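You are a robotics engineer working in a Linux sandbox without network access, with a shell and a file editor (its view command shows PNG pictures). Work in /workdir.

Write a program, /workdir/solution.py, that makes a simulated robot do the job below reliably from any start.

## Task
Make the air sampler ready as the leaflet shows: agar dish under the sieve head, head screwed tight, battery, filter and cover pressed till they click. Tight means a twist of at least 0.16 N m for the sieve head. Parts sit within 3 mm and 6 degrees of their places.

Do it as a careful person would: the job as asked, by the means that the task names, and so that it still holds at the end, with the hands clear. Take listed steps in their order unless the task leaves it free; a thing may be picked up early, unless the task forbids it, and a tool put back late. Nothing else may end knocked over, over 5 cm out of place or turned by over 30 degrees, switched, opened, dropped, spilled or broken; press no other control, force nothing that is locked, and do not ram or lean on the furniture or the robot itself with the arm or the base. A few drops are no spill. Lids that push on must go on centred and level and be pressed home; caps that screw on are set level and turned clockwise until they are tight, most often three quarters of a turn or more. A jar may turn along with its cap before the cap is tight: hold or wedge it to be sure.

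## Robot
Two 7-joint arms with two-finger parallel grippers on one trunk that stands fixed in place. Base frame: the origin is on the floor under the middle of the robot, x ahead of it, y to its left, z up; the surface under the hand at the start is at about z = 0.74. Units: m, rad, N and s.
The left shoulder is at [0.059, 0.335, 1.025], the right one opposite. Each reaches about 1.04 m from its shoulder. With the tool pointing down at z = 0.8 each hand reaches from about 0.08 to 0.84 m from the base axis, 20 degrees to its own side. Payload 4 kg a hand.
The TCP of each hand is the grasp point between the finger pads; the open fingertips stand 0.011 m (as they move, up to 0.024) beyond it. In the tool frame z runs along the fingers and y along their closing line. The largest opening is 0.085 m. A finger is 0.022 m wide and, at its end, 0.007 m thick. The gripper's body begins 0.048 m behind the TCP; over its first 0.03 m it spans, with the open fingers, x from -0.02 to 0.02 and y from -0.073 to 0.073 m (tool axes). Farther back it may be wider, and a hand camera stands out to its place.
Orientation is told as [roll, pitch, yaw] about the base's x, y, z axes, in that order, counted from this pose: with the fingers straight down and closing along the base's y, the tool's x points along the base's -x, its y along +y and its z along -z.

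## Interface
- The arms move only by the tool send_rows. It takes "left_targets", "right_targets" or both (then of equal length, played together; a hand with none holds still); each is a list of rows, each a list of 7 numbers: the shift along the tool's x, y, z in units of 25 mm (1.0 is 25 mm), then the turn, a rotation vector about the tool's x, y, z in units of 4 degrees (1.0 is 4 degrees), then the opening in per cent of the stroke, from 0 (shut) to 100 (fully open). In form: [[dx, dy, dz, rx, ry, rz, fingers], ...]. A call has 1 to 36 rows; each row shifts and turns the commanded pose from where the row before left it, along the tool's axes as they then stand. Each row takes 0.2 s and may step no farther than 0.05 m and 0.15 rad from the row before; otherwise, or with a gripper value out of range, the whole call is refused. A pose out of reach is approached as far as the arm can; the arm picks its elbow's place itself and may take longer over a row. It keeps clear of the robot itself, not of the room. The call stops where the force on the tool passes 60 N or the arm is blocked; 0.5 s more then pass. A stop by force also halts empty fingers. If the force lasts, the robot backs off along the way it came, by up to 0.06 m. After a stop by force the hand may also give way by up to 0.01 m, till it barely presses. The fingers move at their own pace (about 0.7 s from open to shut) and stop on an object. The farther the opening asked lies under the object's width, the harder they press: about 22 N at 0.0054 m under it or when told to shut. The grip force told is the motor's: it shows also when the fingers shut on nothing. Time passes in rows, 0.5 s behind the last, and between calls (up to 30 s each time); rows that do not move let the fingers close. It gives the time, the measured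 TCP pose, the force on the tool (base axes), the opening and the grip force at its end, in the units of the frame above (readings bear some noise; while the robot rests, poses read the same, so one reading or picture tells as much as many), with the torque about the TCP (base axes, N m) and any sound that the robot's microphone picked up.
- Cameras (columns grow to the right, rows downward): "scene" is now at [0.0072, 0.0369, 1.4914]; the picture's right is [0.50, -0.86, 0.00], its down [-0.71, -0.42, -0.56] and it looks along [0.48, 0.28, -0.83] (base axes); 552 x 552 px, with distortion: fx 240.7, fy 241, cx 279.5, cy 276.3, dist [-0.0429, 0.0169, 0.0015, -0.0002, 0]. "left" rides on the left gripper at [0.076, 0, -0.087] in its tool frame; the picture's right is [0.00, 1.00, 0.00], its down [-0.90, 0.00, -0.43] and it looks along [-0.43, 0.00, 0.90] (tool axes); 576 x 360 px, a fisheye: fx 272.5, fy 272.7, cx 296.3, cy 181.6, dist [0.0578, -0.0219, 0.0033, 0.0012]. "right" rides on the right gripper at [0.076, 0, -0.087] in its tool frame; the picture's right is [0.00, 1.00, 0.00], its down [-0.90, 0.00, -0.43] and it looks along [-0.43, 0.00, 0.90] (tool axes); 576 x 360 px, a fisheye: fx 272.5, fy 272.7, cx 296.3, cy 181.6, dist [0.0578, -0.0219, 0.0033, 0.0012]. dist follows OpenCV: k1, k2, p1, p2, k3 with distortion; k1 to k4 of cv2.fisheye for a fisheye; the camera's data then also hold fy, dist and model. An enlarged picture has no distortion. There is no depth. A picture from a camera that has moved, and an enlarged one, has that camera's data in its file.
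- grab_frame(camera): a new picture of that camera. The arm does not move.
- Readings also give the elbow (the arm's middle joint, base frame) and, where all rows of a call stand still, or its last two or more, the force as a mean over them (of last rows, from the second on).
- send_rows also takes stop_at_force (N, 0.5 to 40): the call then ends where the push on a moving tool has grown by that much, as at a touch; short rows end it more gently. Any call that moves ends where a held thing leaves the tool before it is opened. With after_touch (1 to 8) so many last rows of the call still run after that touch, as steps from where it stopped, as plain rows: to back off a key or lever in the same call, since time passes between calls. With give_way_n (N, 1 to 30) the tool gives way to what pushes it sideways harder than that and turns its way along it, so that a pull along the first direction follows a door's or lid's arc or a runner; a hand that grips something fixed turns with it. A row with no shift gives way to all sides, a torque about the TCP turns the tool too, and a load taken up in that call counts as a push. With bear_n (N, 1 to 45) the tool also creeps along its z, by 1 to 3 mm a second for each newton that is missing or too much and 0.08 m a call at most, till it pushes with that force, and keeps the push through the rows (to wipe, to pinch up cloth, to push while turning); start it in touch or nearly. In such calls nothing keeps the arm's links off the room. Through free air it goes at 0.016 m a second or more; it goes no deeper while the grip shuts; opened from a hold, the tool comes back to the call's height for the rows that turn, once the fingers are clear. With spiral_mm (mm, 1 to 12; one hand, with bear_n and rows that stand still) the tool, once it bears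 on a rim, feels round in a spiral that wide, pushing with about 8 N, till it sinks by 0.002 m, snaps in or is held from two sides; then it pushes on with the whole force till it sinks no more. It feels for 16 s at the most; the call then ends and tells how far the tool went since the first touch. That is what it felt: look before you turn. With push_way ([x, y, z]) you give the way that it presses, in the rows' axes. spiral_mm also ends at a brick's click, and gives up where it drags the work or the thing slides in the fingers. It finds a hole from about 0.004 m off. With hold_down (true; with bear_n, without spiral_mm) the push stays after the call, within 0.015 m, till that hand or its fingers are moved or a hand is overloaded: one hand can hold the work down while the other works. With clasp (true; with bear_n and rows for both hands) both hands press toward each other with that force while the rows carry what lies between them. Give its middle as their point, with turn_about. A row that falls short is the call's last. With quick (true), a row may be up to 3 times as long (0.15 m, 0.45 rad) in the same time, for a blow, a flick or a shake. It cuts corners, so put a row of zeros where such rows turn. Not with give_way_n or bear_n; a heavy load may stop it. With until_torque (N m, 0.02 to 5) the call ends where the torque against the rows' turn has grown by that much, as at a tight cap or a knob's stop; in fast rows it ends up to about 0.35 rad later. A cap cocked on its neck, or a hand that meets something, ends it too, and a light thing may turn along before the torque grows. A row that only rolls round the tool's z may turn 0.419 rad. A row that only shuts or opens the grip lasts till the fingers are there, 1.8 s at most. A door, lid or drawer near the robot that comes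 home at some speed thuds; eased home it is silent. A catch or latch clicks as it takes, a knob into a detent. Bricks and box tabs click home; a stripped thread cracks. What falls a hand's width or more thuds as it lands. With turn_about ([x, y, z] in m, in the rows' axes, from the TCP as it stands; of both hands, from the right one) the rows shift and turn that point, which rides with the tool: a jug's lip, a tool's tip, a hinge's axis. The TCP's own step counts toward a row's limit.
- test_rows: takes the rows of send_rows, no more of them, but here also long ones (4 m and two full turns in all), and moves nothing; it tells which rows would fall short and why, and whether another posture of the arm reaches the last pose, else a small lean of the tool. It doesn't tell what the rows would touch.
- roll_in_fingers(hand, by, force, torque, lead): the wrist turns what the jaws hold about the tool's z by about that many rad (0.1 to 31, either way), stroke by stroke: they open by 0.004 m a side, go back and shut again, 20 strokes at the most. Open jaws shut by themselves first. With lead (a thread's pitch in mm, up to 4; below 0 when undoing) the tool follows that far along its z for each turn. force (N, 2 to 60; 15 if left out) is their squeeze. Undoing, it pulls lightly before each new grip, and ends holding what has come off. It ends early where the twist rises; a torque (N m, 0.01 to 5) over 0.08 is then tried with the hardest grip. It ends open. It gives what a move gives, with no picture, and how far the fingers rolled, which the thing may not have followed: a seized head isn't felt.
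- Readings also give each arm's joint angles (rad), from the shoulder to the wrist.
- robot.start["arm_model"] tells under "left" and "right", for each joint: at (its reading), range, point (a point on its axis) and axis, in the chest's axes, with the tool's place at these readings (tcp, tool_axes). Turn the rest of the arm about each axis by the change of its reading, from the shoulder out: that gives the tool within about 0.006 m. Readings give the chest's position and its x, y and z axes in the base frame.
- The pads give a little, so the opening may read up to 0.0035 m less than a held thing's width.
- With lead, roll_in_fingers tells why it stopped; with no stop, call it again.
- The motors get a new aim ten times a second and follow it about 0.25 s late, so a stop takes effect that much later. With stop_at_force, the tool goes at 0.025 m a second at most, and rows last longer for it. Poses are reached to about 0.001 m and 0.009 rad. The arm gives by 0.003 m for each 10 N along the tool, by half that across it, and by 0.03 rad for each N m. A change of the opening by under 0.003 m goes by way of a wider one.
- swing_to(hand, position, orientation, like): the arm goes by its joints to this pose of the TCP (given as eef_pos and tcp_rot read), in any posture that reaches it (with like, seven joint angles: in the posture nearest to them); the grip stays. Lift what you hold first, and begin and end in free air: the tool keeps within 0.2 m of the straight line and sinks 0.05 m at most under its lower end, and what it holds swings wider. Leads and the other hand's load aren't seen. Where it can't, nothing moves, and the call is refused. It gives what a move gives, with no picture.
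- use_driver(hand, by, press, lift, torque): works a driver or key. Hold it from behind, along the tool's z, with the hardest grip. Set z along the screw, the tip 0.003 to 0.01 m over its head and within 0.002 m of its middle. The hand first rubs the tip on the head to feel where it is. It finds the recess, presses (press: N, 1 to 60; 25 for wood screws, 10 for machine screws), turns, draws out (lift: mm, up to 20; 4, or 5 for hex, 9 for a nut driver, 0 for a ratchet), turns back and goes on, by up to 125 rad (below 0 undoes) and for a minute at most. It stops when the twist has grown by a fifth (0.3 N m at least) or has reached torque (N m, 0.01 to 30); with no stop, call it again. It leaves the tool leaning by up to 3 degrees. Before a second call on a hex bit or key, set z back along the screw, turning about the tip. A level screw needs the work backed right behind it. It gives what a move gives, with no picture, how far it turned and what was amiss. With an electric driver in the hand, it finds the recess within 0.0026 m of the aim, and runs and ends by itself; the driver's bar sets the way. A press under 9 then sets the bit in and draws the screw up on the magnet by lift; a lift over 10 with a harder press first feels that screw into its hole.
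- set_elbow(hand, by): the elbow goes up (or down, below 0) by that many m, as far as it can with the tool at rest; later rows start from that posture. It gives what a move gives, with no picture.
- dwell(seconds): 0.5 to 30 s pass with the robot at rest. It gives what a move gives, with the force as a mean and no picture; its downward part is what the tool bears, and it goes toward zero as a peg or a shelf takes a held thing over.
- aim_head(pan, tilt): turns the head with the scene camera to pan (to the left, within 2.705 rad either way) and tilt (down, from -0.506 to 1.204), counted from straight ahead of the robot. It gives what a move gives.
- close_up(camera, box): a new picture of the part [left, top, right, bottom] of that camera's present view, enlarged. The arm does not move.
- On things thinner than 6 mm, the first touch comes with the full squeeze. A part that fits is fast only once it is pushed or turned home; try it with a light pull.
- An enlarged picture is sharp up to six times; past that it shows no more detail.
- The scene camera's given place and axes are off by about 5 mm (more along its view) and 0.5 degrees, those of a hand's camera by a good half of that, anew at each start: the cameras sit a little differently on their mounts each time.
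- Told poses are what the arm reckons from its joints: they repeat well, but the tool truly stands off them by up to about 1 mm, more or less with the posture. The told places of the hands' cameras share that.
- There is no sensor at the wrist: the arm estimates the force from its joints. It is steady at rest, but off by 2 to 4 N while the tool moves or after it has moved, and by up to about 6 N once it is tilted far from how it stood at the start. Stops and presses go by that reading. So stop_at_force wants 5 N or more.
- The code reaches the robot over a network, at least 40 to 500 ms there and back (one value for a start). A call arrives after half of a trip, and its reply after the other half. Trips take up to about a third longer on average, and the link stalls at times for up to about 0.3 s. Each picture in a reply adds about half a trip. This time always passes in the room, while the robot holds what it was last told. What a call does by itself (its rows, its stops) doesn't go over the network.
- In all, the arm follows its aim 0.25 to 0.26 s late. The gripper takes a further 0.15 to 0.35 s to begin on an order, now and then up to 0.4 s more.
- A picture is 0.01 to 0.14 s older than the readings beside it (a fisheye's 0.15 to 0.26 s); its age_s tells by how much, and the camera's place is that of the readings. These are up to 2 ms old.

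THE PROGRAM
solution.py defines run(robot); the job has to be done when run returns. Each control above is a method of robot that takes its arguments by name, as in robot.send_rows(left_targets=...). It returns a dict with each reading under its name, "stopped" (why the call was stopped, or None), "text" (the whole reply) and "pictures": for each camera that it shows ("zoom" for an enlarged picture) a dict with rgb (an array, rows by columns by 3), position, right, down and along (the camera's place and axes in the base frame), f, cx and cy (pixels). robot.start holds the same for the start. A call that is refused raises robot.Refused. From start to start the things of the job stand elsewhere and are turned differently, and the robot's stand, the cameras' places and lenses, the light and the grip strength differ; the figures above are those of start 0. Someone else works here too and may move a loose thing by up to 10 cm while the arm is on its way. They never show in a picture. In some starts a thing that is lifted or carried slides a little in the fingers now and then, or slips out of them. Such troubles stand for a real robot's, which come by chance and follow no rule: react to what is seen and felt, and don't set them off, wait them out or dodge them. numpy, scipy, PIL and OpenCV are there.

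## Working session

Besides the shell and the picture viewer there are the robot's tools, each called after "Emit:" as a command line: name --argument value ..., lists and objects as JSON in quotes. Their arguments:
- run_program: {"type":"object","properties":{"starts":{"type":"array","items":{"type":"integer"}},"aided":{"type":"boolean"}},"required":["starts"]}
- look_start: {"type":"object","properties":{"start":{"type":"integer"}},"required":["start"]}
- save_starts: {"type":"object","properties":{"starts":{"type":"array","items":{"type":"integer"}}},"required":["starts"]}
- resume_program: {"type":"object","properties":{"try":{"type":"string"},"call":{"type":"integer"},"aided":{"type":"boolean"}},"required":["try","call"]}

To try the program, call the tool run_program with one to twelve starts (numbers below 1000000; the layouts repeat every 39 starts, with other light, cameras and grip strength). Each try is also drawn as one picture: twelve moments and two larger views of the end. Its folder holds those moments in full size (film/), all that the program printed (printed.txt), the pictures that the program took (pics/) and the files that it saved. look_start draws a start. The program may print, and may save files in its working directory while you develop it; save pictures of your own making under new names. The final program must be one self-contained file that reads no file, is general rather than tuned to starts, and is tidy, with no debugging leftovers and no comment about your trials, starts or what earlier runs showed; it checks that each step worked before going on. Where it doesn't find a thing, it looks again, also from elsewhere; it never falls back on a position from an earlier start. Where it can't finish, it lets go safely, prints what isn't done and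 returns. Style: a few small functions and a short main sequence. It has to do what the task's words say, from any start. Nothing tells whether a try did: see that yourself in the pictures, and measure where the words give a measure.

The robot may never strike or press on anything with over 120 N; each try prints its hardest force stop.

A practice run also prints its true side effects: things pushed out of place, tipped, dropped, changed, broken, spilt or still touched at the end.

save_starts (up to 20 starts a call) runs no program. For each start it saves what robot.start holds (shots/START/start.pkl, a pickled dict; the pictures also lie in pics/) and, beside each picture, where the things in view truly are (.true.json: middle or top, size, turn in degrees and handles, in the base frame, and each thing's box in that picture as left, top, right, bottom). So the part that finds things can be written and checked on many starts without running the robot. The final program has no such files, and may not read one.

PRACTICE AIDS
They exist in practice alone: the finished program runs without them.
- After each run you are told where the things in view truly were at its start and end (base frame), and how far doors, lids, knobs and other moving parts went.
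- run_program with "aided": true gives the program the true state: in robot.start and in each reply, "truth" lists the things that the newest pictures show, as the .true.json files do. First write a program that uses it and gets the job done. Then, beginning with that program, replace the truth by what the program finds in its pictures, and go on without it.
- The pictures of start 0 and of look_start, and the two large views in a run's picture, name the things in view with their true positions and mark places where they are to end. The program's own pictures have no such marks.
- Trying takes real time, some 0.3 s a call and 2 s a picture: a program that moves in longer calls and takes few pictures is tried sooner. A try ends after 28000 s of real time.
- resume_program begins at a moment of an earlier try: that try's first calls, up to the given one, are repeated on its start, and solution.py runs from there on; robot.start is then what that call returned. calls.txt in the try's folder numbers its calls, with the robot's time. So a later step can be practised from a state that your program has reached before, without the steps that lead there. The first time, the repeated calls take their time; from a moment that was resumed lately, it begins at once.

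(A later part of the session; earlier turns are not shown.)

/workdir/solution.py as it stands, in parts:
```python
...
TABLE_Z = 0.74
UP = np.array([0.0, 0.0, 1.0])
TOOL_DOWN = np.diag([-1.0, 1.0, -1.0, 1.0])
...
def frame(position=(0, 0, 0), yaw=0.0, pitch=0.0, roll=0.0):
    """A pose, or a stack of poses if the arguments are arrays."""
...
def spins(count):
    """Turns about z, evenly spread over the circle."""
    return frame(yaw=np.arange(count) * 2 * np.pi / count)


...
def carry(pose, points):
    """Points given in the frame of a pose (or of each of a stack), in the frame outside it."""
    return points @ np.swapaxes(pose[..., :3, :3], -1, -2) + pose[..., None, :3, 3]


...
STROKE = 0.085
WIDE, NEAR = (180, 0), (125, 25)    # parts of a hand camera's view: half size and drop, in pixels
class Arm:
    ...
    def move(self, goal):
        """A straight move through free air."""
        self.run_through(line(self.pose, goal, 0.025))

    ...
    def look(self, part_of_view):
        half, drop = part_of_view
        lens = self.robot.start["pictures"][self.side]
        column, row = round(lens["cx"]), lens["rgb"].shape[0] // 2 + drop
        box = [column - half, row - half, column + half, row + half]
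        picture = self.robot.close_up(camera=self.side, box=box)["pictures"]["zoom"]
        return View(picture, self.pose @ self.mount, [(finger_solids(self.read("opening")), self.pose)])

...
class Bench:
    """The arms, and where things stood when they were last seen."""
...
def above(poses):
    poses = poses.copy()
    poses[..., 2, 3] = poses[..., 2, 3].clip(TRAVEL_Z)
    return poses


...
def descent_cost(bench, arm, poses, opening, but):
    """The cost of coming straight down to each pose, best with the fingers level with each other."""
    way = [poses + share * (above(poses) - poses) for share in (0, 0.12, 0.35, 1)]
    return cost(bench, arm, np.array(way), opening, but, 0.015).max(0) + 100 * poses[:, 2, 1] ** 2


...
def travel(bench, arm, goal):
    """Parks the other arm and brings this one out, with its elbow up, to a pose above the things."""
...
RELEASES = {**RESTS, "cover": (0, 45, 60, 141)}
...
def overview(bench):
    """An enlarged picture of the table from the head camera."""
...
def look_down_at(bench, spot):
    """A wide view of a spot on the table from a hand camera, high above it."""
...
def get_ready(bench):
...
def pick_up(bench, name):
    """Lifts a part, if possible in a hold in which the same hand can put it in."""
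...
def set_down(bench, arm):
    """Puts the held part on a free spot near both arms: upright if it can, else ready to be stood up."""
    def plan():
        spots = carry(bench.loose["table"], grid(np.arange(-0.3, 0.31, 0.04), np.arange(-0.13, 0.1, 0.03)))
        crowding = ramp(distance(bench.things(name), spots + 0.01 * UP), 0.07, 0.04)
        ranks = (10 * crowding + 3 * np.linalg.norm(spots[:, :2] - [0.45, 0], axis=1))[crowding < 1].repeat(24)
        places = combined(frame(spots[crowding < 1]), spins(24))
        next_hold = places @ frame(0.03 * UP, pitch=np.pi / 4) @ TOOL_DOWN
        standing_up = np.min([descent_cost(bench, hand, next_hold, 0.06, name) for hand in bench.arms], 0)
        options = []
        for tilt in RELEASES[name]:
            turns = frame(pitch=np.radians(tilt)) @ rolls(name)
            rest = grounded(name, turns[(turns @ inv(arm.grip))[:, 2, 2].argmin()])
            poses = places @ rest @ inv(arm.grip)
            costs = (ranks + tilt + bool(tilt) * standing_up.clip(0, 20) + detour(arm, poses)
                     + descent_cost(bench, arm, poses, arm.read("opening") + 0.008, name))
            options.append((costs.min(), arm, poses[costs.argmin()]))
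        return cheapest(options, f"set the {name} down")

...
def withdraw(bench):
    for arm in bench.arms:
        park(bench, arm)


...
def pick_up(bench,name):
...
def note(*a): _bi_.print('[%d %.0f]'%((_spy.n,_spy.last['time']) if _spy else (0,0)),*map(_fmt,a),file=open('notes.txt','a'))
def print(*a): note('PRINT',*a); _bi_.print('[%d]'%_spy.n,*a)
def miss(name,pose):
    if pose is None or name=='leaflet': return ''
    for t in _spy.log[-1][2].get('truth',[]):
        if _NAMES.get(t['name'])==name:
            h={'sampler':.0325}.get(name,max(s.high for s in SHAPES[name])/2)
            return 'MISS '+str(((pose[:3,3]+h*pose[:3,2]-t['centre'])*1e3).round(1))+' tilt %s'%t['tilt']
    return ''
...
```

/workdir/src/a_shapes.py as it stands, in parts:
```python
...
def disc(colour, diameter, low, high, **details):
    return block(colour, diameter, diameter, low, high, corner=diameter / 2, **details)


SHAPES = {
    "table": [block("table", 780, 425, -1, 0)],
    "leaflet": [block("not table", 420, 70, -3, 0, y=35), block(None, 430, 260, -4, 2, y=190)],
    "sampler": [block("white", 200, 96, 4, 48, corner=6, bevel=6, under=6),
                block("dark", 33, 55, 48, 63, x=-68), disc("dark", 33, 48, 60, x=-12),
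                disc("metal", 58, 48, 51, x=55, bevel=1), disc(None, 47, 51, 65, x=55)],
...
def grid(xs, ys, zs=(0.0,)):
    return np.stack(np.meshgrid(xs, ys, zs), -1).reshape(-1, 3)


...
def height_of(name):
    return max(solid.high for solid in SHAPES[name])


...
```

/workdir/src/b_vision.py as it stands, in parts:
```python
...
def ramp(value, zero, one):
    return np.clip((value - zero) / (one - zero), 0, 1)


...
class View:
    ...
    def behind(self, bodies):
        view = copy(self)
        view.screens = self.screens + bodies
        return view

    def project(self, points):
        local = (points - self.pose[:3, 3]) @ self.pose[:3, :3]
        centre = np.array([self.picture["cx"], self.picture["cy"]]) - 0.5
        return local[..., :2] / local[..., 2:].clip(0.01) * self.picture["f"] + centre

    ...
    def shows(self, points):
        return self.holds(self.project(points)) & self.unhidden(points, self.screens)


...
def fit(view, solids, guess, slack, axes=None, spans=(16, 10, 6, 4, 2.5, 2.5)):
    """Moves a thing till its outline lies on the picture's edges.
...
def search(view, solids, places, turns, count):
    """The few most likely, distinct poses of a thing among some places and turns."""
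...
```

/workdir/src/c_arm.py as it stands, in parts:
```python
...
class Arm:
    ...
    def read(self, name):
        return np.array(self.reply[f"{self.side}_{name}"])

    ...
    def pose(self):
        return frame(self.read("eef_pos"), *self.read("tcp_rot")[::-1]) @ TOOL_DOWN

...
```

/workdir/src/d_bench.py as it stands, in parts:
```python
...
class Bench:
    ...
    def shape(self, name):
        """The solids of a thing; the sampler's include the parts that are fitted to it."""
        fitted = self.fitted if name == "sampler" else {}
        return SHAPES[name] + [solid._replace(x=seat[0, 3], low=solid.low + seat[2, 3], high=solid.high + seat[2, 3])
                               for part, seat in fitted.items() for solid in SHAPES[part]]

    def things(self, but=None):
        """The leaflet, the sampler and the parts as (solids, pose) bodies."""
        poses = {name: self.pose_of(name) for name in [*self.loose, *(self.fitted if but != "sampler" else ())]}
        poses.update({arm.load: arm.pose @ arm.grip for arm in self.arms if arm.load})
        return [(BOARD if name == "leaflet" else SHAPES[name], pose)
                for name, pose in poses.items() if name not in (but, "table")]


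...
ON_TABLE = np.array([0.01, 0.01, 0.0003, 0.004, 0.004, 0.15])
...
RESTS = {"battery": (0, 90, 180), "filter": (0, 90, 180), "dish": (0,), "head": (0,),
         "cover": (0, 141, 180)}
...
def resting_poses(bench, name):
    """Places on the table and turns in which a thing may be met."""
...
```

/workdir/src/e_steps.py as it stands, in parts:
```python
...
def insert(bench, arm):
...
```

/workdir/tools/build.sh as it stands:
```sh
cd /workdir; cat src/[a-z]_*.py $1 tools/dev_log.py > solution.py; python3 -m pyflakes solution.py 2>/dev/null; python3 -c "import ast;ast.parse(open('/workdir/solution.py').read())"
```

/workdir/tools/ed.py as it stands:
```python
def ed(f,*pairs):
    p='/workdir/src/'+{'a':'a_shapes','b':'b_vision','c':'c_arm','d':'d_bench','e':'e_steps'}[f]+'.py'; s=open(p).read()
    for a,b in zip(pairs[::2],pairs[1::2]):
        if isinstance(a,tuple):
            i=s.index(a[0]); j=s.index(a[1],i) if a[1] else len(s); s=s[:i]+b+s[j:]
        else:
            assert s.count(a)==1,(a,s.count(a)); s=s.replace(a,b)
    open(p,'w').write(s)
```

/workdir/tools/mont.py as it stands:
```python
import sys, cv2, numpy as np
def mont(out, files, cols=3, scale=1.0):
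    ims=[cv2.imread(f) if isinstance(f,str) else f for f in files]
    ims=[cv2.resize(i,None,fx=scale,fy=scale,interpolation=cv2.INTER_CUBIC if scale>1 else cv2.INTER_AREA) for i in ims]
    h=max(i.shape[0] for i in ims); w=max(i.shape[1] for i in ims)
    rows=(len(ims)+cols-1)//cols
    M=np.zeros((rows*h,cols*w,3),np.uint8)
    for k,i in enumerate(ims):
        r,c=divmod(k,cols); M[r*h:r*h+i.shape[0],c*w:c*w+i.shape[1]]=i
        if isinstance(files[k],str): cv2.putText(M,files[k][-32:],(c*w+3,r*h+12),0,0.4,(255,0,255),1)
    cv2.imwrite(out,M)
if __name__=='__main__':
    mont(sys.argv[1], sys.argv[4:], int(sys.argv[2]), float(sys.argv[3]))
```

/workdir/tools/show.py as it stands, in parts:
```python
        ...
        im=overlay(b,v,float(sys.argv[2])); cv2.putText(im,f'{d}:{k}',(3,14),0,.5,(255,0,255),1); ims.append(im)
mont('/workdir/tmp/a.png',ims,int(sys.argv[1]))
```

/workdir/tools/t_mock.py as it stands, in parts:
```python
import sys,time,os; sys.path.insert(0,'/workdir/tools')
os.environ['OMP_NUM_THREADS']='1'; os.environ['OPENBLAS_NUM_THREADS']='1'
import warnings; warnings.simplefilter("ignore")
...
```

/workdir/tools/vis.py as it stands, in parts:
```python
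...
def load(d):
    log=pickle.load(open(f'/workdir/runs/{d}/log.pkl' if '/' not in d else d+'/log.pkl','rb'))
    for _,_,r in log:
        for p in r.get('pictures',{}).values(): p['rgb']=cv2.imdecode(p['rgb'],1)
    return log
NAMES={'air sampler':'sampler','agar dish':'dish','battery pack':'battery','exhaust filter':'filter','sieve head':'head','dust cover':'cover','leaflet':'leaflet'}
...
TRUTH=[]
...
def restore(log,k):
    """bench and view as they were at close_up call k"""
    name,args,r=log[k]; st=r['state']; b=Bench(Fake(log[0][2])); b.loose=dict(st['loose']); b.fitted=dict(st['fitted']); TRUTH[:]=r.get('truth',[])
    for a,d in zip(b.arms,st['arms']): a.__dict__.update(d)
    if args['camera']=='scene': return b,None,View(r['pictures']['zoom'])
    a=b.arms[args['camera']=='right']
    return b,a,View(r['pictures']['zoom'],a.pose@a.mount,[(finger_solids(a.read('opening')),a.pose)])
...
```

```bash
cd /workdir && cat > tools/crops.py <<'EOF'
from vis import *
# crops.py name size run:from-to ...
name=sys.argv[1]; ims=[]
for spec in sys.argv[3:]:
    d,ks=spec.split(':'); d=d.replace('_','_start'); log=load(d); a,b=map(int,ks.split('-'))
    for k in range(a,min(b+1,len(log))):
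        if log[k][0]!='close_up' or 'state' not in log[k][2]: continue
        be,arm,v=restore(log,k); t=[t for t in TRUTH if NAMES.get(t['name'])==name]
        if not t: continue
        c=np.array(t[0]['centre']); px=v.project(c)
        if not v.shows(c): continue
        h=.05*v.picture['f']/np.linalg.norm(c-v.pose[:3,3]); S=int(sys.argv[2]); s=S/2/h
        im=cv2.warpAffine(v.picture['rgb'][...,::-1],np.array([[s,0,S/2-s*px[0]],[0,s,S/2-s*px[1]]]),(S,S),flags=cv2.INTER_CUBIC)
        cv2.putText(im,f'{k} t{t[0]["tilt"]}',(3,14),0,.5,(255,0,255),1); ims.append(im)
mont('/workdir/tmp/a.png',ims[:18],6)
EOF
cd tools; python3 crops.py head 200 016_12:170-267; cp ../tmp/a.png ../tmp/b.png; python3 crops.py dish 200 016_15:121-165 014_3:31-50; python3 -c "
import cv2,numpy as np
a=cv2.imread('../tmp/a.png');b=cv2.imread('../tmp/b.png'); w=max(a.shape[1],b.shape[1])
cv2.imwrite('../tmp/a.png',np.vstack([np.pad(x,((0,0),(0,w-x.shape[1]),(0,0))) for x in (b,a)]))"
```

```text
(no output)
```

View /workdir/tmp/a.png

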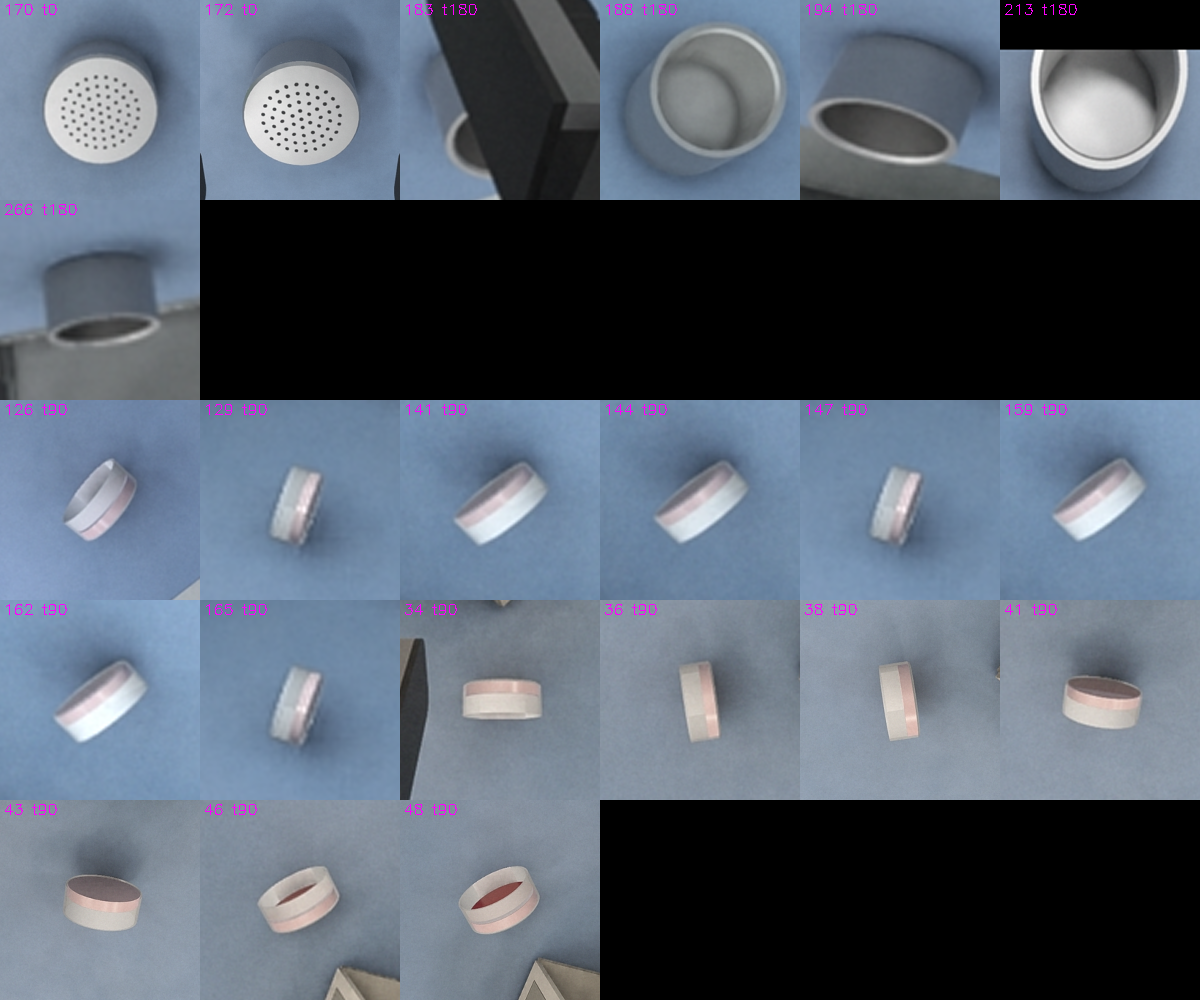

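```bash
cd /workdir && cat > tmp/flip.py <<'EOF'

_LIMIT=600
def run(robot):
    global holds, SLANTS, locate, _SIGN, lets_stand
    bench=Bench(robot); get_ready(bench)
    _loc=locate
    holds=lambda name:[]
    lets_stand=lambda *a:True
    _sl=slanting_holds
    globals()['slanting_holds']=lambda n:list(_sl(n))[:-1]
    def locate(bench,view,n,thorough=True):
        if n in ('dish','head') and n in bench.loose and bench.loose[n][2,2]<.5: return True
        return _loc(bench,view,n,thorough)
    for name in ('dish','head'):
        for lean,tilt,_SIGN,pics in ((45,90,-1,name=='head'),(135,180,1,True),(135,90,1,False),(45,0,1,False)):
            SLANTS=np.radians([lean,-lean]); RELEASES[name]=(tilt,)
            try:
                arm=pick_up(bench,name)
                set_down(bench,arm)
            except Trouble as e:
                print('Trouble',e); break
            arm.jaws=STROKE; arm.look(WIDE); note('RELEASED',name,tilt,miss(name,bench.loose[name]))
            c=carry(bench.loose[name],np.array([[0,0,.015]]))[0]; c[2]=TABLE_Z
            P=frame(c+.11*UP)@spins(5)@TOOL_DOWN; C=descent_cost(bench,arm,P,STROKE,name)
            for k in np.argsort(C)[:2*pics]:
                if C[k]<9:
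                    travel(bench,arm,above(P[k])); arm.look(WIDE); arm.move(P[k]); arm.look(NEAR); arm.move(above(P[k]))
            if pics: look_down_at(bench,c+[.03,.05,0])
    withdraw(bench); overview(bench)
EOF
sh tools/build.sh tmp/flip.py; sed -i 's/pitch=np.pi \/ 4) @ TOOL_DOWN/pitch=_SIGN*np.pi \/ 4) @ frame(yaw=np.pi*(_SIGN<0)) @ TOOL_DOWN/' solution.py; grep -c _SIGN solution.py
```

```text
3
```

Emit:
run_program --starts '[16,17]' --aided true

```text
start 16: the program ran to its end; ended at 197 s after 82 calls; force stops 0; side effects: none; picture: runs/017_start16/film.png
truly, at the start (base frame, m): air sampler middle [0.607, -0.023, 0.772], turned -70.0 degrees; agar dish middle [0.537, -0.175, 0.747], turned -166.0 degrees; battery pack middle [0.693, 0.09, 0.765], turned -38.0 degrees; exhaust filter middle [0.737, 0.182, 0.764], turned -81.0 degrees; sieve head middle [0.484, -0.279, 0.756], turned 82.0 degrees; dust cover middle [0.411, -0.084, 0.753], turned 17.0 degrees; leaflet middle [0.759, -0.179, 0.887], turned -135.0 degrees
truly, at the end (base frame, m): air sampler middle [0.607, -0.023, 0.772], turned -70.0 degrees; agar dish middle [0.543, -0.117, 0.747], turned -157.0 degrees; battery pack middle [0.693, 0.09, 0.765], turned -38.0 degrees; exhaust filter middle [0.737, 0.182, 0.764], turned -81.0 degrees; sieve head middle [0.478, -0.226, 0.756], turned 165.0 degrees; dust cover middle [0.411, -0.084, 0.753], turned 17.0 degrees
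[22] Trouble the dish is no longer where it was
[78] Trouble stopped in row 6 (right hand): the held thing left the tool; the commanded pose is now the measured one

start 17: the program ran to its end; ended at 350 s after 179 calls; force stops 0; side effects: none; picture: runs/017_start17/film.png
truly, at the start (base frame, m): air sampler middle [0.685, 0.055, 0.772], turned 62.0 degrees; agar dish middle [0.315, -0.118, 0.747], turned -80.0 degrees; battery pack middle [0.664, 0.24, 0.765], turned 29.0 degrees; exhaust filter middle [0.461, 0.035, 0.764], turned -103.0 degrees; sieve head middle [0.492, -0.172, 0.756], turned 83.0 degrees; dust cover middle [0.355, -0.205, 0.753], turned -12.0 degrees; leaflet middle [0.724, -0.144, 0.887], turned -135.0 degrees
truly, at the end (base frame, m): air sampler middle [0.685, 0.055, 0.772], turned 62.0 degrees; agar dish middle [0.515, -0.066, 0.747], turned 101.0 degrees; battery pack middle [0.664, 0.24, 0.765], turned 29.0 degrees; exhaust filter middle [0.461, 0.035, 0.764], turned -103.0 degrees; sieve head middle [0.5, -0.166, 0.756], turned 106.0 degrees; dust cover middle [0.355, -0.205, 0.753], turned -12.0 degrees
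```

```bash
cd /workdir && grep -hE "RELEASED|set down" runs/017_start1[67]/notes.txt; cd tools; python3 - <<'EOF'
import re
s=open('crops.py').read()
s=s.replace("if not t: continue","if not t or t[0]['tilt']<30: continue").replace("ims[:18],6","ims[::max(1,len(ims)//16)][:16],8")
open('crops.py','w').write(s)
EOF
python3 crops.py head 160 017_16:20-82 017_17:20-180; cp ../tmp/a.png ../tmp/b.png; python3 crops.py dish 160 017_17:20-180; python3 -c "
import cv2,numpy as np
a=cv2.imread('../tmp/a.png');b=cv2.imread('../tmp/b.png'); w=max(a.shape[1],b.shape[1])
cv2.imwrite('../tmp/a.png',np.vstack([np.pad(x,((0,0),(0,w-x.shape[1]),(0,0))) for x in (b,a)]))"
```

```text
[36 97] set down [-0.14 -0.38  0.08] [0.4 1.1 3.9]
[39 100] RELEASED head 90 MISS [-0.4  0.2 -0.6] tilt 90
[62 147] set down [-0.59 -0.84 -0.3 ] [ 0.8  1.5 -0.9]
[65 150] RELEASED head 180 
[31 78] set down [-0.4  -0.8   0.75] [0.4 4.1 7.5]
[34 80] RELEASED dish 90 MISS [0.1 1.4 0.8] tilt 90
[46 113] set down [ 0.33 -1.19  6.12] [-1.4 -0.1  2. ]
[49 116] RELEASED dish 180 MISS [0.7 2.2 6.7] tilt 180
[72 154] set down [ 0.26  0.35 -1.15] [-1.6 -0.6 -0.3]
[75 157] RELEASED dish 90 MISS [ 4.8  3.4 -1.2] tilt 90
[86 180] set down [ 0.18  0.   -1.05] [-0.8  0.5  1.9]
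[89 182] RELEASED dish 0 MISS [-0.3 -1.2 -0.5] tilt 0
[100 205] set down [ 0.75  0.06 -0.28] [1.3 3.2 6.4]
[103 208] RELEASED head 90 MISS [ 0.3 -1.1 -1. ] tilt 90
[126 244] set down [ 0.72 -0.87 -0.48] [-0.5 -1.3  3.2]
[129 247] RELEASED head 180 MISS [-0.4 -0.2 -0.4] tilt 180
[155 293] set down [ 0.6   0.13 -0.41] [-1.1  0.8  0.6]
[158 296] RELEASED head 90 MISS [ 6.6  4.4 -1.1] tilt 90
[173 340] set down [ 0.02 -0.72  4.17] [-1.3  0.2  2.6]
[176 343] RELEASED head 0 MISS [ 0.3 -0.9  4.3] tilt 0
```

View /workdir/tmp/a.png

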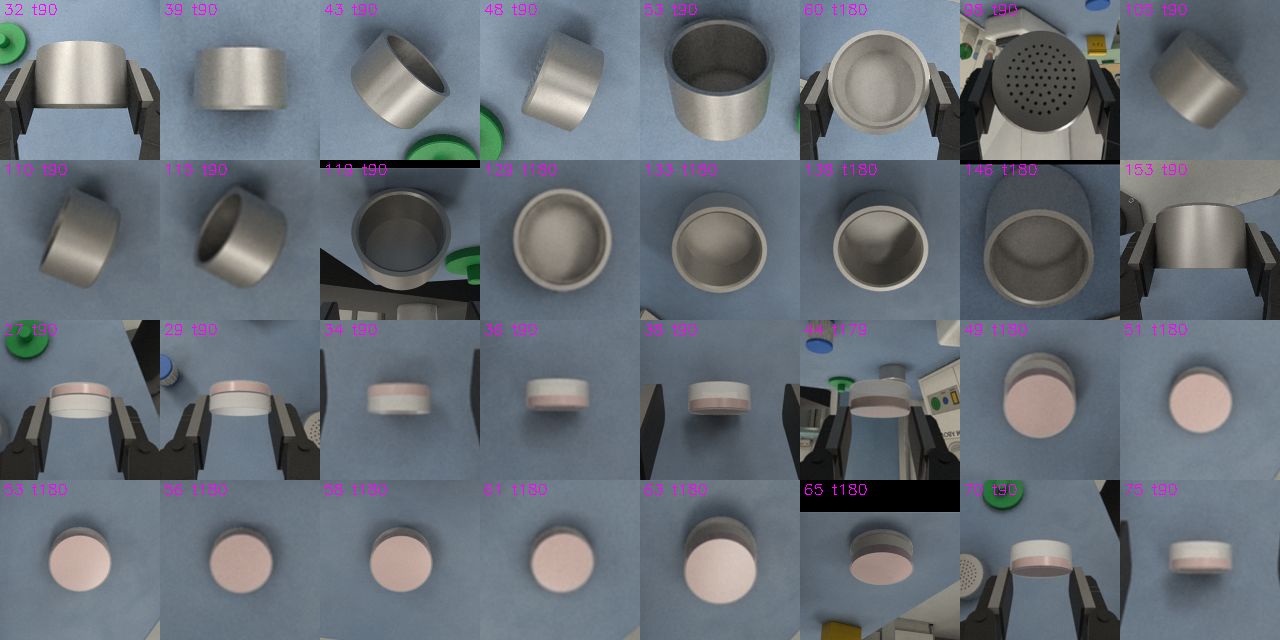

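```bash
cd /workdir/tools && cat > t_col.py <<'EOF'
from vis import *
import vis
def chans(rgb):
    image = cv2.GaussianBlur(rgb, (0, 0), 0.8) + 8
    red, blue = (np.log(image[..., k] / image[..., 1]) for k in (0, 2)); light = image.mean(2)
    table = (blue - red > 0.17) & (blue - red < 0.55) & (blue > 0.07) & (light > 90)
    return np.dstack([red - np.median(red[table]) - 0.15, blue - np.median(blue[table]) + 0.18,light / np.median(light[table])]),np.median(red[table]),np.median(blue[table])
for d in ['017_start17','016_start15','014_start3','015_start1','015_start2','015_start5','015_start7','015_start10']:
    log=load(d); out={}
    for k,(n,a,r) in enumerate(log):
        if n!='close_up' or 'state' not in r or 'dish' in r['state']['fitted'] or 'dish' in [x['load'] for x in r['state']['arms']]: continue
        b,arm,v=restore(log,k); t=[t for t in TRUTH if t['name']=='agar dish']
        if not t or not v.shows(np.array(t[0]['centre'])): continue
        c=np.array(t[0]['centre']); C,mr,mb=chans(v.rgb); px=v.project(c+grid(*[np.linspace(-.02,.02,21)]*2)).astype(int); px=px[v.holds(px)]
        X=C[px[:,1],px[:,0]]; o=np.argsort(-X[:,0]); 
        out.setdefault((t[0]['tilt'],a['camera']),[]).append(np.r_[X[o[10:30]].mean(0),X[o[80:110]].mean(0),mr,mb])
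    for k,x in out.items(): print(d,k,len(x),np.median(x,0),np.array(x)[:,0].min().round(2),np.array(x)[:,0].max().round(2))
EOF
python3 t_col.py 2>/dev/null
```

```text
017_start17 (0, 'scene') 2 [ 0.91 -0.03  0.74  0.88 -0.03  0.75 -0.13  0.1 ] 0.87 0.96
017_start17 (0, 'left') 18 [ 1.04 -0.05  0.71  0.68 -0.01  0.73 -0.11  0.1 ] 0.17 1.28
017_start17 (90, 'left') 6 [ 0.09  0.04  1.22 -0.01  0.05  1.27 -0.11  0.09] 0.08 1.0
017_start17 (180, 'left') 8 [ 0.09  0.04  1.4   0.09  0.04  1.42 -0.11  0.09] 0.06 0.11
017_start17 (0, 'right') 1 [ 1.22 -0.09  0.61  1.08 -0.06  0.64 -0.12  0.11] 1.22 1.22
016_start15 (0, 'right') 3 [ 1.09 -0.03  0.63  1.02 -0.02  0.66 -0.17  0.21] 1.03 1.13
016_start15 (0, 'scene') 2 [ 1.1  -0.05  0.57  1.04 -0.03  0.57 -0.16  0.16] 1.1 1.1
016_start15 (0, 'left') 6 [ 0.95  0.03  0.58  0.37  0.04  0.62 -0.18  0.16] -0.01 1.26
016_start15 (90, 'right') 1 [ 0.08  0.05  1.24 -0.    0.05  1.4  -0.16  0.2 ] 0.08 0.08
016_start15 (90, 'scene') 5 [ 0.06  0.05  1.18 -0.01  0.06  1.05 -0.16  0.16] 0.06 0.06
016_start15 (90, 'left') 9 [ 0.08  0.05  1.21  0.02  0.06  1.08 -0.18  0.17] 0.08 0.08
014_start3 (0, 'left') 4 [ 1.13 -0.03  0.65  0.72  0.    0.82 -0.1   0.1 ] 0.65 1.27
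014_start3 (0, 'scene') 1 [ 1.17 -0.06  0.61  1.1  -0.07  0.62 -0.12  0.14] 1.17 1.17
014_start3 (90, 'left') 7 [ 0.08  0.05  1.16  0.    0.05  1.24 -0.09  0.09] 0.07 0.4
015_start1 (0, 'left') 14 [ 1.07 -0.06  0.64  0.93 -0.02  0.68 -0.13  0.15] 0.12 1.21
015_start1 (0, 'scene') 1 [ 0.6   0.01  0.93  0.56  0.02  0.92 -0.12  0.14] 0.6 0.6
015_start2 (0, 'left') 8 [ 1.05 -0.04  0.64  0.86  0.02  0.67 -0.13  0.1 ] -0.0 1.21
015_start2 (0, 'scene') 1 [ 0.96 -0.02  0.72  0.95 -0.02  0.71 -0.15  0.14] 0.96 0.96
015_start5 (0, 'left') 4 [ 1.03 -0.05  0.7   0.86 -0.04  0.79 -0.09  0.11] 0.47 1.26
015_start5 (0, 'scene') 1 [ 0.76 -0.01  0.83  0.74 -0.01  0.83 -0.13  0.11] 0.76 0.76
015_start7 (0, 'scene') 1 [ 0.77  0.01  0.8   0.76  0.01  0.81 -0.13  0.16] 0.77 0.77
015_start7 (0, 'left') 4 [ 0.82 -0.01  0.8   0.66  0.    0.9  -0.11  0.15] 0.54 1.1
015_start10 (0, 'scene') 1 [ 0.67  0.01  0.84  0.66  0.01  0.84 -0.11  0.13] 0.67 0.67
015_start10 (0, 'left') 5 [ 1.2  -0.07  0.61  1.11 -0.04  0.61 -0.14  0.13] 1.09 1.24
```

```bash
cd /workdir && cat > tmp/e1.py <<'EOF'
import sys; sys.path.insert(0,'/workdir/tools')
from ed import ed
ed('a','''# What the hands keep away from''','''FALLEN_SHAPES = {
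    **SHAPES,
    "dish": [disc("pink", 37.6, 0, 6), disc("white", 37.6, 6, 15)],
    "head": [disc("metal", 54.6, 0, 32.2, bevel=1), disc("metal", 46.5, -0.3, -0.29),
             disc("holes", 35.3, 32.5, 32.51)],
}
# What the hands keep away from''')
ed('b','''        "white": plain''','''        "pink": ramp(red, -0.01, 0.05) * ramp(np.hypot(red, blue - 0.05), 0.25, 0.18) * ramp(light, 0.5, 0.7),
        "white": plain''')
EOF
python3 tmp/e1.py; cat > tools/t_fallen.py <<'EOF'
import sys,time; sys.path.insert(0,'/workdir/tools')
import os,warnings; os.environ['OMP_NUM_THREADS']='1'; os.environ['OPENBLAS_NUM_THREADS']='1'; warnings.simplefilter('ignore')
import vis; from vis import *
from multiprocessing import Pool
cv2.setNumThreads(1); vis.note=lambda *a:None
name=sys.argv[1]; RESTS[name]=(90,180)
def job(d):
    log=load(d.replace('_','_start')); out=[]
    for k,(n,a,r) in enumerate(log):
        if n!='close_up' or 'state' not in r or 'leaflet' not in r['state']['loose']: continue
        b,arm,v=restore(log,k); T={NAMES.get(t['name']):t for t in r.get('truth',[])}
        if name in b.fitted or name in [x.load for x in b.arms]: continue
        w=v.behind(b.things(name)); so=FALLEN_SHAPES[name]
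        S=[(sc,*fit(w,so,g,ON_TABLE)) for sc,g in search(w,so,*resting_poses(b,name),8)]
        t=T.get(name); h=height_of(name)/2
        vis_=bool(t and t['tilt']>30 and w.shows(np.array(t['centre'])+np.array([[0,0,.0],[.015,0,0],[-.015,0,0],[0,.015,0],[0,-.015,0]])).all())
        ref=b.loose.get(name)
        def kind(p):
            if not t or np.linalg.norm(p[:3,3]+h*p[:3,2]-t['centre'])>(.008 if v.is_close else .025): return 'far'
            if abs(np.degrees(np.arccos(p[2,2].clip(-1,1)))-t['tilt'])>15: return 'tilt'
            if t['tilt']<120 and ref is not None and abs(ref[2,2])<.2 and ref[:3,2]@p[:3,2]<.95: return 'flip'
            return 'ok'
        best={}
        for sc,p,su in S:
            if sc+su>sum(best.get(kind(p),(0,))): best[kind(p)]=(sc,su)
        if vis_ or any(x[0]>.5 and x[1]>.5 for x in best.values()):
            out.append(f"{d}:{k} {a['camera'][0]} {'VIS %d'%t['tilt'] if vis_ else ''} "+' '.join('%s %.2f %.2f'%(a,*x) for a,x in sorted(best.items()) if a!='far' or sum(x)>.9))
    return out
for o in Pool(2).map(job,sys.argv[2:],1): print(' | '.join(o))
EOF
time python3 tools/t_fallen.py dish 017_17 016_15 014_3 015_1 015_5; echo; time python3 tools/t_fallen.py head 017_17 017_16 016_12 015_2
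```

```text
017_17:34 l VIS 90 flip 0.44 0.16 ok 0.95 0.90 | 017_17:36 l VIS 90 flip 0.57 0.69 ok 0.91 0.92 | 017_17:38 l VIS 90 flip 0.54 0.16 ok 0.86 0.88 | 017_17:49 l VIS 180 far 0.88 0.39 ok 0.91 0.76 | 017_17:51 l VIS 180 far 0.91 0.24 ok 0.89 0.75 | 017_17:53 l VIS 180 far 0.92 0.20 ok 0.86 0.59 | 017_17:56 l VIS 180 far 0.94 0.25 ok 0.91 0.75 | 017_17:58 l VIS 180 far 0.90 0.24 ok 0.89 0.73 | 017_17:61 l VIS 180 far 0.93 0.31 ok 0.91 0.68 | 017_17:63 l VIS 180 far 0.84 0.28 ok 0.72 0.66 | 017_17:65 l VIS 180 ok 0.84 0.70 | 017_17:75 l VIS 90 flip 0.61 0.69 ok 0.92 0.95 | 017_17:77 l VIS 90 flip 0.44 0.34 ok 0.47 0.96 | 017_17:79 l VIS 90  | 017_17:136 l  far 0.74 0.65 tilt 0.74 0.69 | 017_17:165 l  far 0.56 0.35 tilt 0.63 0.78 | 017_17:179 s  far 0.67 0.80
016_15:126 r VIS 90 ok 0.91 0.93 | 016_15:129 s VIS 90 ok 0.84 0.66 | 016_15:141 l VIS 90 far 0.67 0.31 ok 0.92 0.87 | 016_15:144 l VIS 90 ok 0.91 0.77 | 016_15:147 s VIS 90 ok 0.84 0.73 | 016_15:159 l VIS 90 ok 0.91 0.83 | 016_15:162 l VIS 90 ok 0.92 0.89 | 016_15:165 s VIS 90 far 0.56 0.40 ok 0.84 0.66 | 016_15:177 l VIS 90 ok 0.92 0.89 | 016_15:180 l VIS 90 ok 0.92 0.83 | 016_15:183 s VIS 90 ok 0.84 0.62 | 016_15:195 l VIS 90 ok 0.92 0.78 | 016_15:198 l VIS 90 far 0.66 0.41 ok 0.92 0.85 | 016_15:201 s VIS 90 ok 0.84 0.73 | 016_15:213 l VIS 90 ok 0.91 0.85
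014_3:22 l  far 0.77 0.54 | 014_3:34 l VIS 90 far 0.72 0.40 ok 0.95 0.97 | 014_3:36 l VIS 90 far 0.64 0.58 ok 0.90 0.90 | 014_3:38 l VIS 90 flip 0.47 0.30 ok 0.89 0.92 | 014_3:41 l VIS 90 flip 0.55 0.33 ok 0.85 0.81 | 014_3:43 l VIS 90 flip 0.54 0.20 ok 0.81 0.89 | 014_3:46 l VIS 90 far 0.78 0.26 flip 0.45 0.32 ok 0.86 0.87 | 014_3:48 l VIS 90 flip 0.58 0.20 ok 0.73 0.81



017_17:17 l  far 0.70 0.36 tilt 0.83 0.55 | 017_17:19 l  far 0.84 0.71 | 017_17:27 l  far 0.79 0.62 tilt 0.83 0.35 | 017_17:29 l  far 0.71 0.53 | 017_17:36 l  far 0.74 0.60 tilt 0.81 0.26 | 017_17:44 l  far 0.79 0.59 | 017_17:49 l  far 0.76 0.69 tilt 0.84 0.92 | 017_17:51 l  far 0.69 0.54 | 017_17:56 l  far 0.66 0.75 | 017_17:103 l VIS 90 far 0.80 0.21 | 017_17:105 l VIS 90 far 0.90 0.35 flip 0.76 0.26 ok 0.93 0.66 | 017_17:107 l VIS 90 far 0.88 0.23 flip 0.81 0.18 ok 0.92 0.77 | 017_17:110 l VIS 90 far 0.85 0.16 flip 0.96 0.57 ok 0.97 0.77 | 017_17:112 l VIS 90 far 0.89 0.14 flip 0.95 0.39 ok 0.94 0.32 | 017_17:115 l VIS 90 far 0.88 0.32 flip 0.91 0.66 ok 0.85 0.77 | 017_17:117 l VIS 90 far 0.92 0.42 flip 0.87 0.30 ok 0.86 0.50 | 017_17:119 l VIS 90 far 0.91 0.75 flip 0.84 0.33 | 017_17:129 l VIS 180 far 0.84 0.51 ok 1.00 0.54 | 017_17:131 l VIS 180 far 0.95 0.46 ok 0.99 0.59 | 017_17:133 l VIS 180 far 0.94 0.29 ok 0.99 0.80 | 017_17:136 l VIS 180 far 0.93 0.47 ok 0.96 0.66 | 017_17:138 l VIS 180 far 0.96 0.37 ok 0.96 0.66 | 017_17:144 r VIS 180 far 0.94 0.47 ok 0.93 0.65 | 017_17:146 r VIS 180 far 0.86 0.39 ok 0.95 0.62 | 017_17:148 r VIS 180 far 0.84 0.69 | 017_17:158 r VIS 90 far 0.67 0.52 flip 0.98 0.58 ok 0.98 0.89 | 017_17:163 l VIS 90 far 0.95 0.34 flip 0.91 0.31 ok 0.95 0.28 | 017_17:165 l VIS 90 far 0.74 0.24 ok 0.71 0.58 | 017_17:179 s  tilt 0.93 0.52
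017_16:18 l  far 0.65 0.69 | 017_16:20 l  far 0.73 0.61 | 017_16:39 l VIS 90 far 0.83 0.65 flip 0.99 0.92 ok 0.98 0.74 | 017_16:41 l VIS 90 far 0.90 0.36 flip 0.94 0.53 ok 0.94 0.59 | 017_16:43 l VIS 90 far 0.90 0.28 flip 0.92 0.40 ok 0.87 0.55 | 017_16:46 l VIS 90 far 0.82 0.40 flip 0.98 0.71 ok 0.96 0.81 | 017_16:48 l VIS 90 far 0.82 0.22 flip 0.97 0.41 ok 0.95 0.80 | 017_16:51 l VIS 90 far 0.82 0.49 flip 0.69 0.47 ok 0.76 0.40 | 017_16:53 l VIS 90 far 0.83 0.52 flip 0.73 0.33 ok 0.67 0.36 | 017_16:55 l VIS 90 far 0.76 0.54 | 017_16:65 l  far 0.99 0.61 | 017_16:71 r  far 0.95 0.55 | 017_16:73 r  far 0.95 0.67 | 017_16:75 r  far 0.86 0.72
016_12:17 l  far 0.67 0.70 | 016_12:35 s  tilt 0.86 0.69 | 016_12:41 r  far 0.81 0.66 tilt 0.79 0.26 | 016_12:46 r  far 0.64 0.60 | 016_12:74 l  far 0.68 0.53 | 016_12:84 l  far 0.67 0.95 | 016_12:102 s  tilt 0.92 0.66 | 016_12:188 r VIS 180 far 0.92 0.45 ok 0.94 0.70 | 016_12:194 l VIS 180 far 0.69 0.61 | 016_12:197 l  far 0.70 0.55 | 016_12:199 l  far 0.66 0.62 | 016_12:213 l VIS 180 far 0.62 0.59 ok 0.65 0.62 | 016_12:230 l  far 0.52 0.53 | 016_12:243 l  far 0.60 0.59 | 016_12:251 l  far 0.62 0.86 | 016_12:262 l  far 0.61 0.74 | 016_12:266 l VIS 180 far 0.54 0.38
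015_2:17 l  far 0.79 0.40 tilt 0.89 0.60 | 015_2:26 l  far 0.70 0.62 | 015_2:45 l  far 0.84 0.54 tilt 0.85 0.58 | 015_2:54 l  far 0.66 0.51 | 015_2:56 l  far 0.79 0.52 tilt 0.94 0.35 | 015_2:63 l  far 0.83 0.42 tilt 0.87 0.55 | 015_2:64 l  far 0.83 0.54 tilt 0.86 0.36 | 015_2:71 l  far 0.83 0.55 tilt 0.87 0.46
real	0m25.165s
user	0m47.564s
sys	0m0.970s

real	1m54.404s
user	3m28.839s
sys	0m2.106s
```

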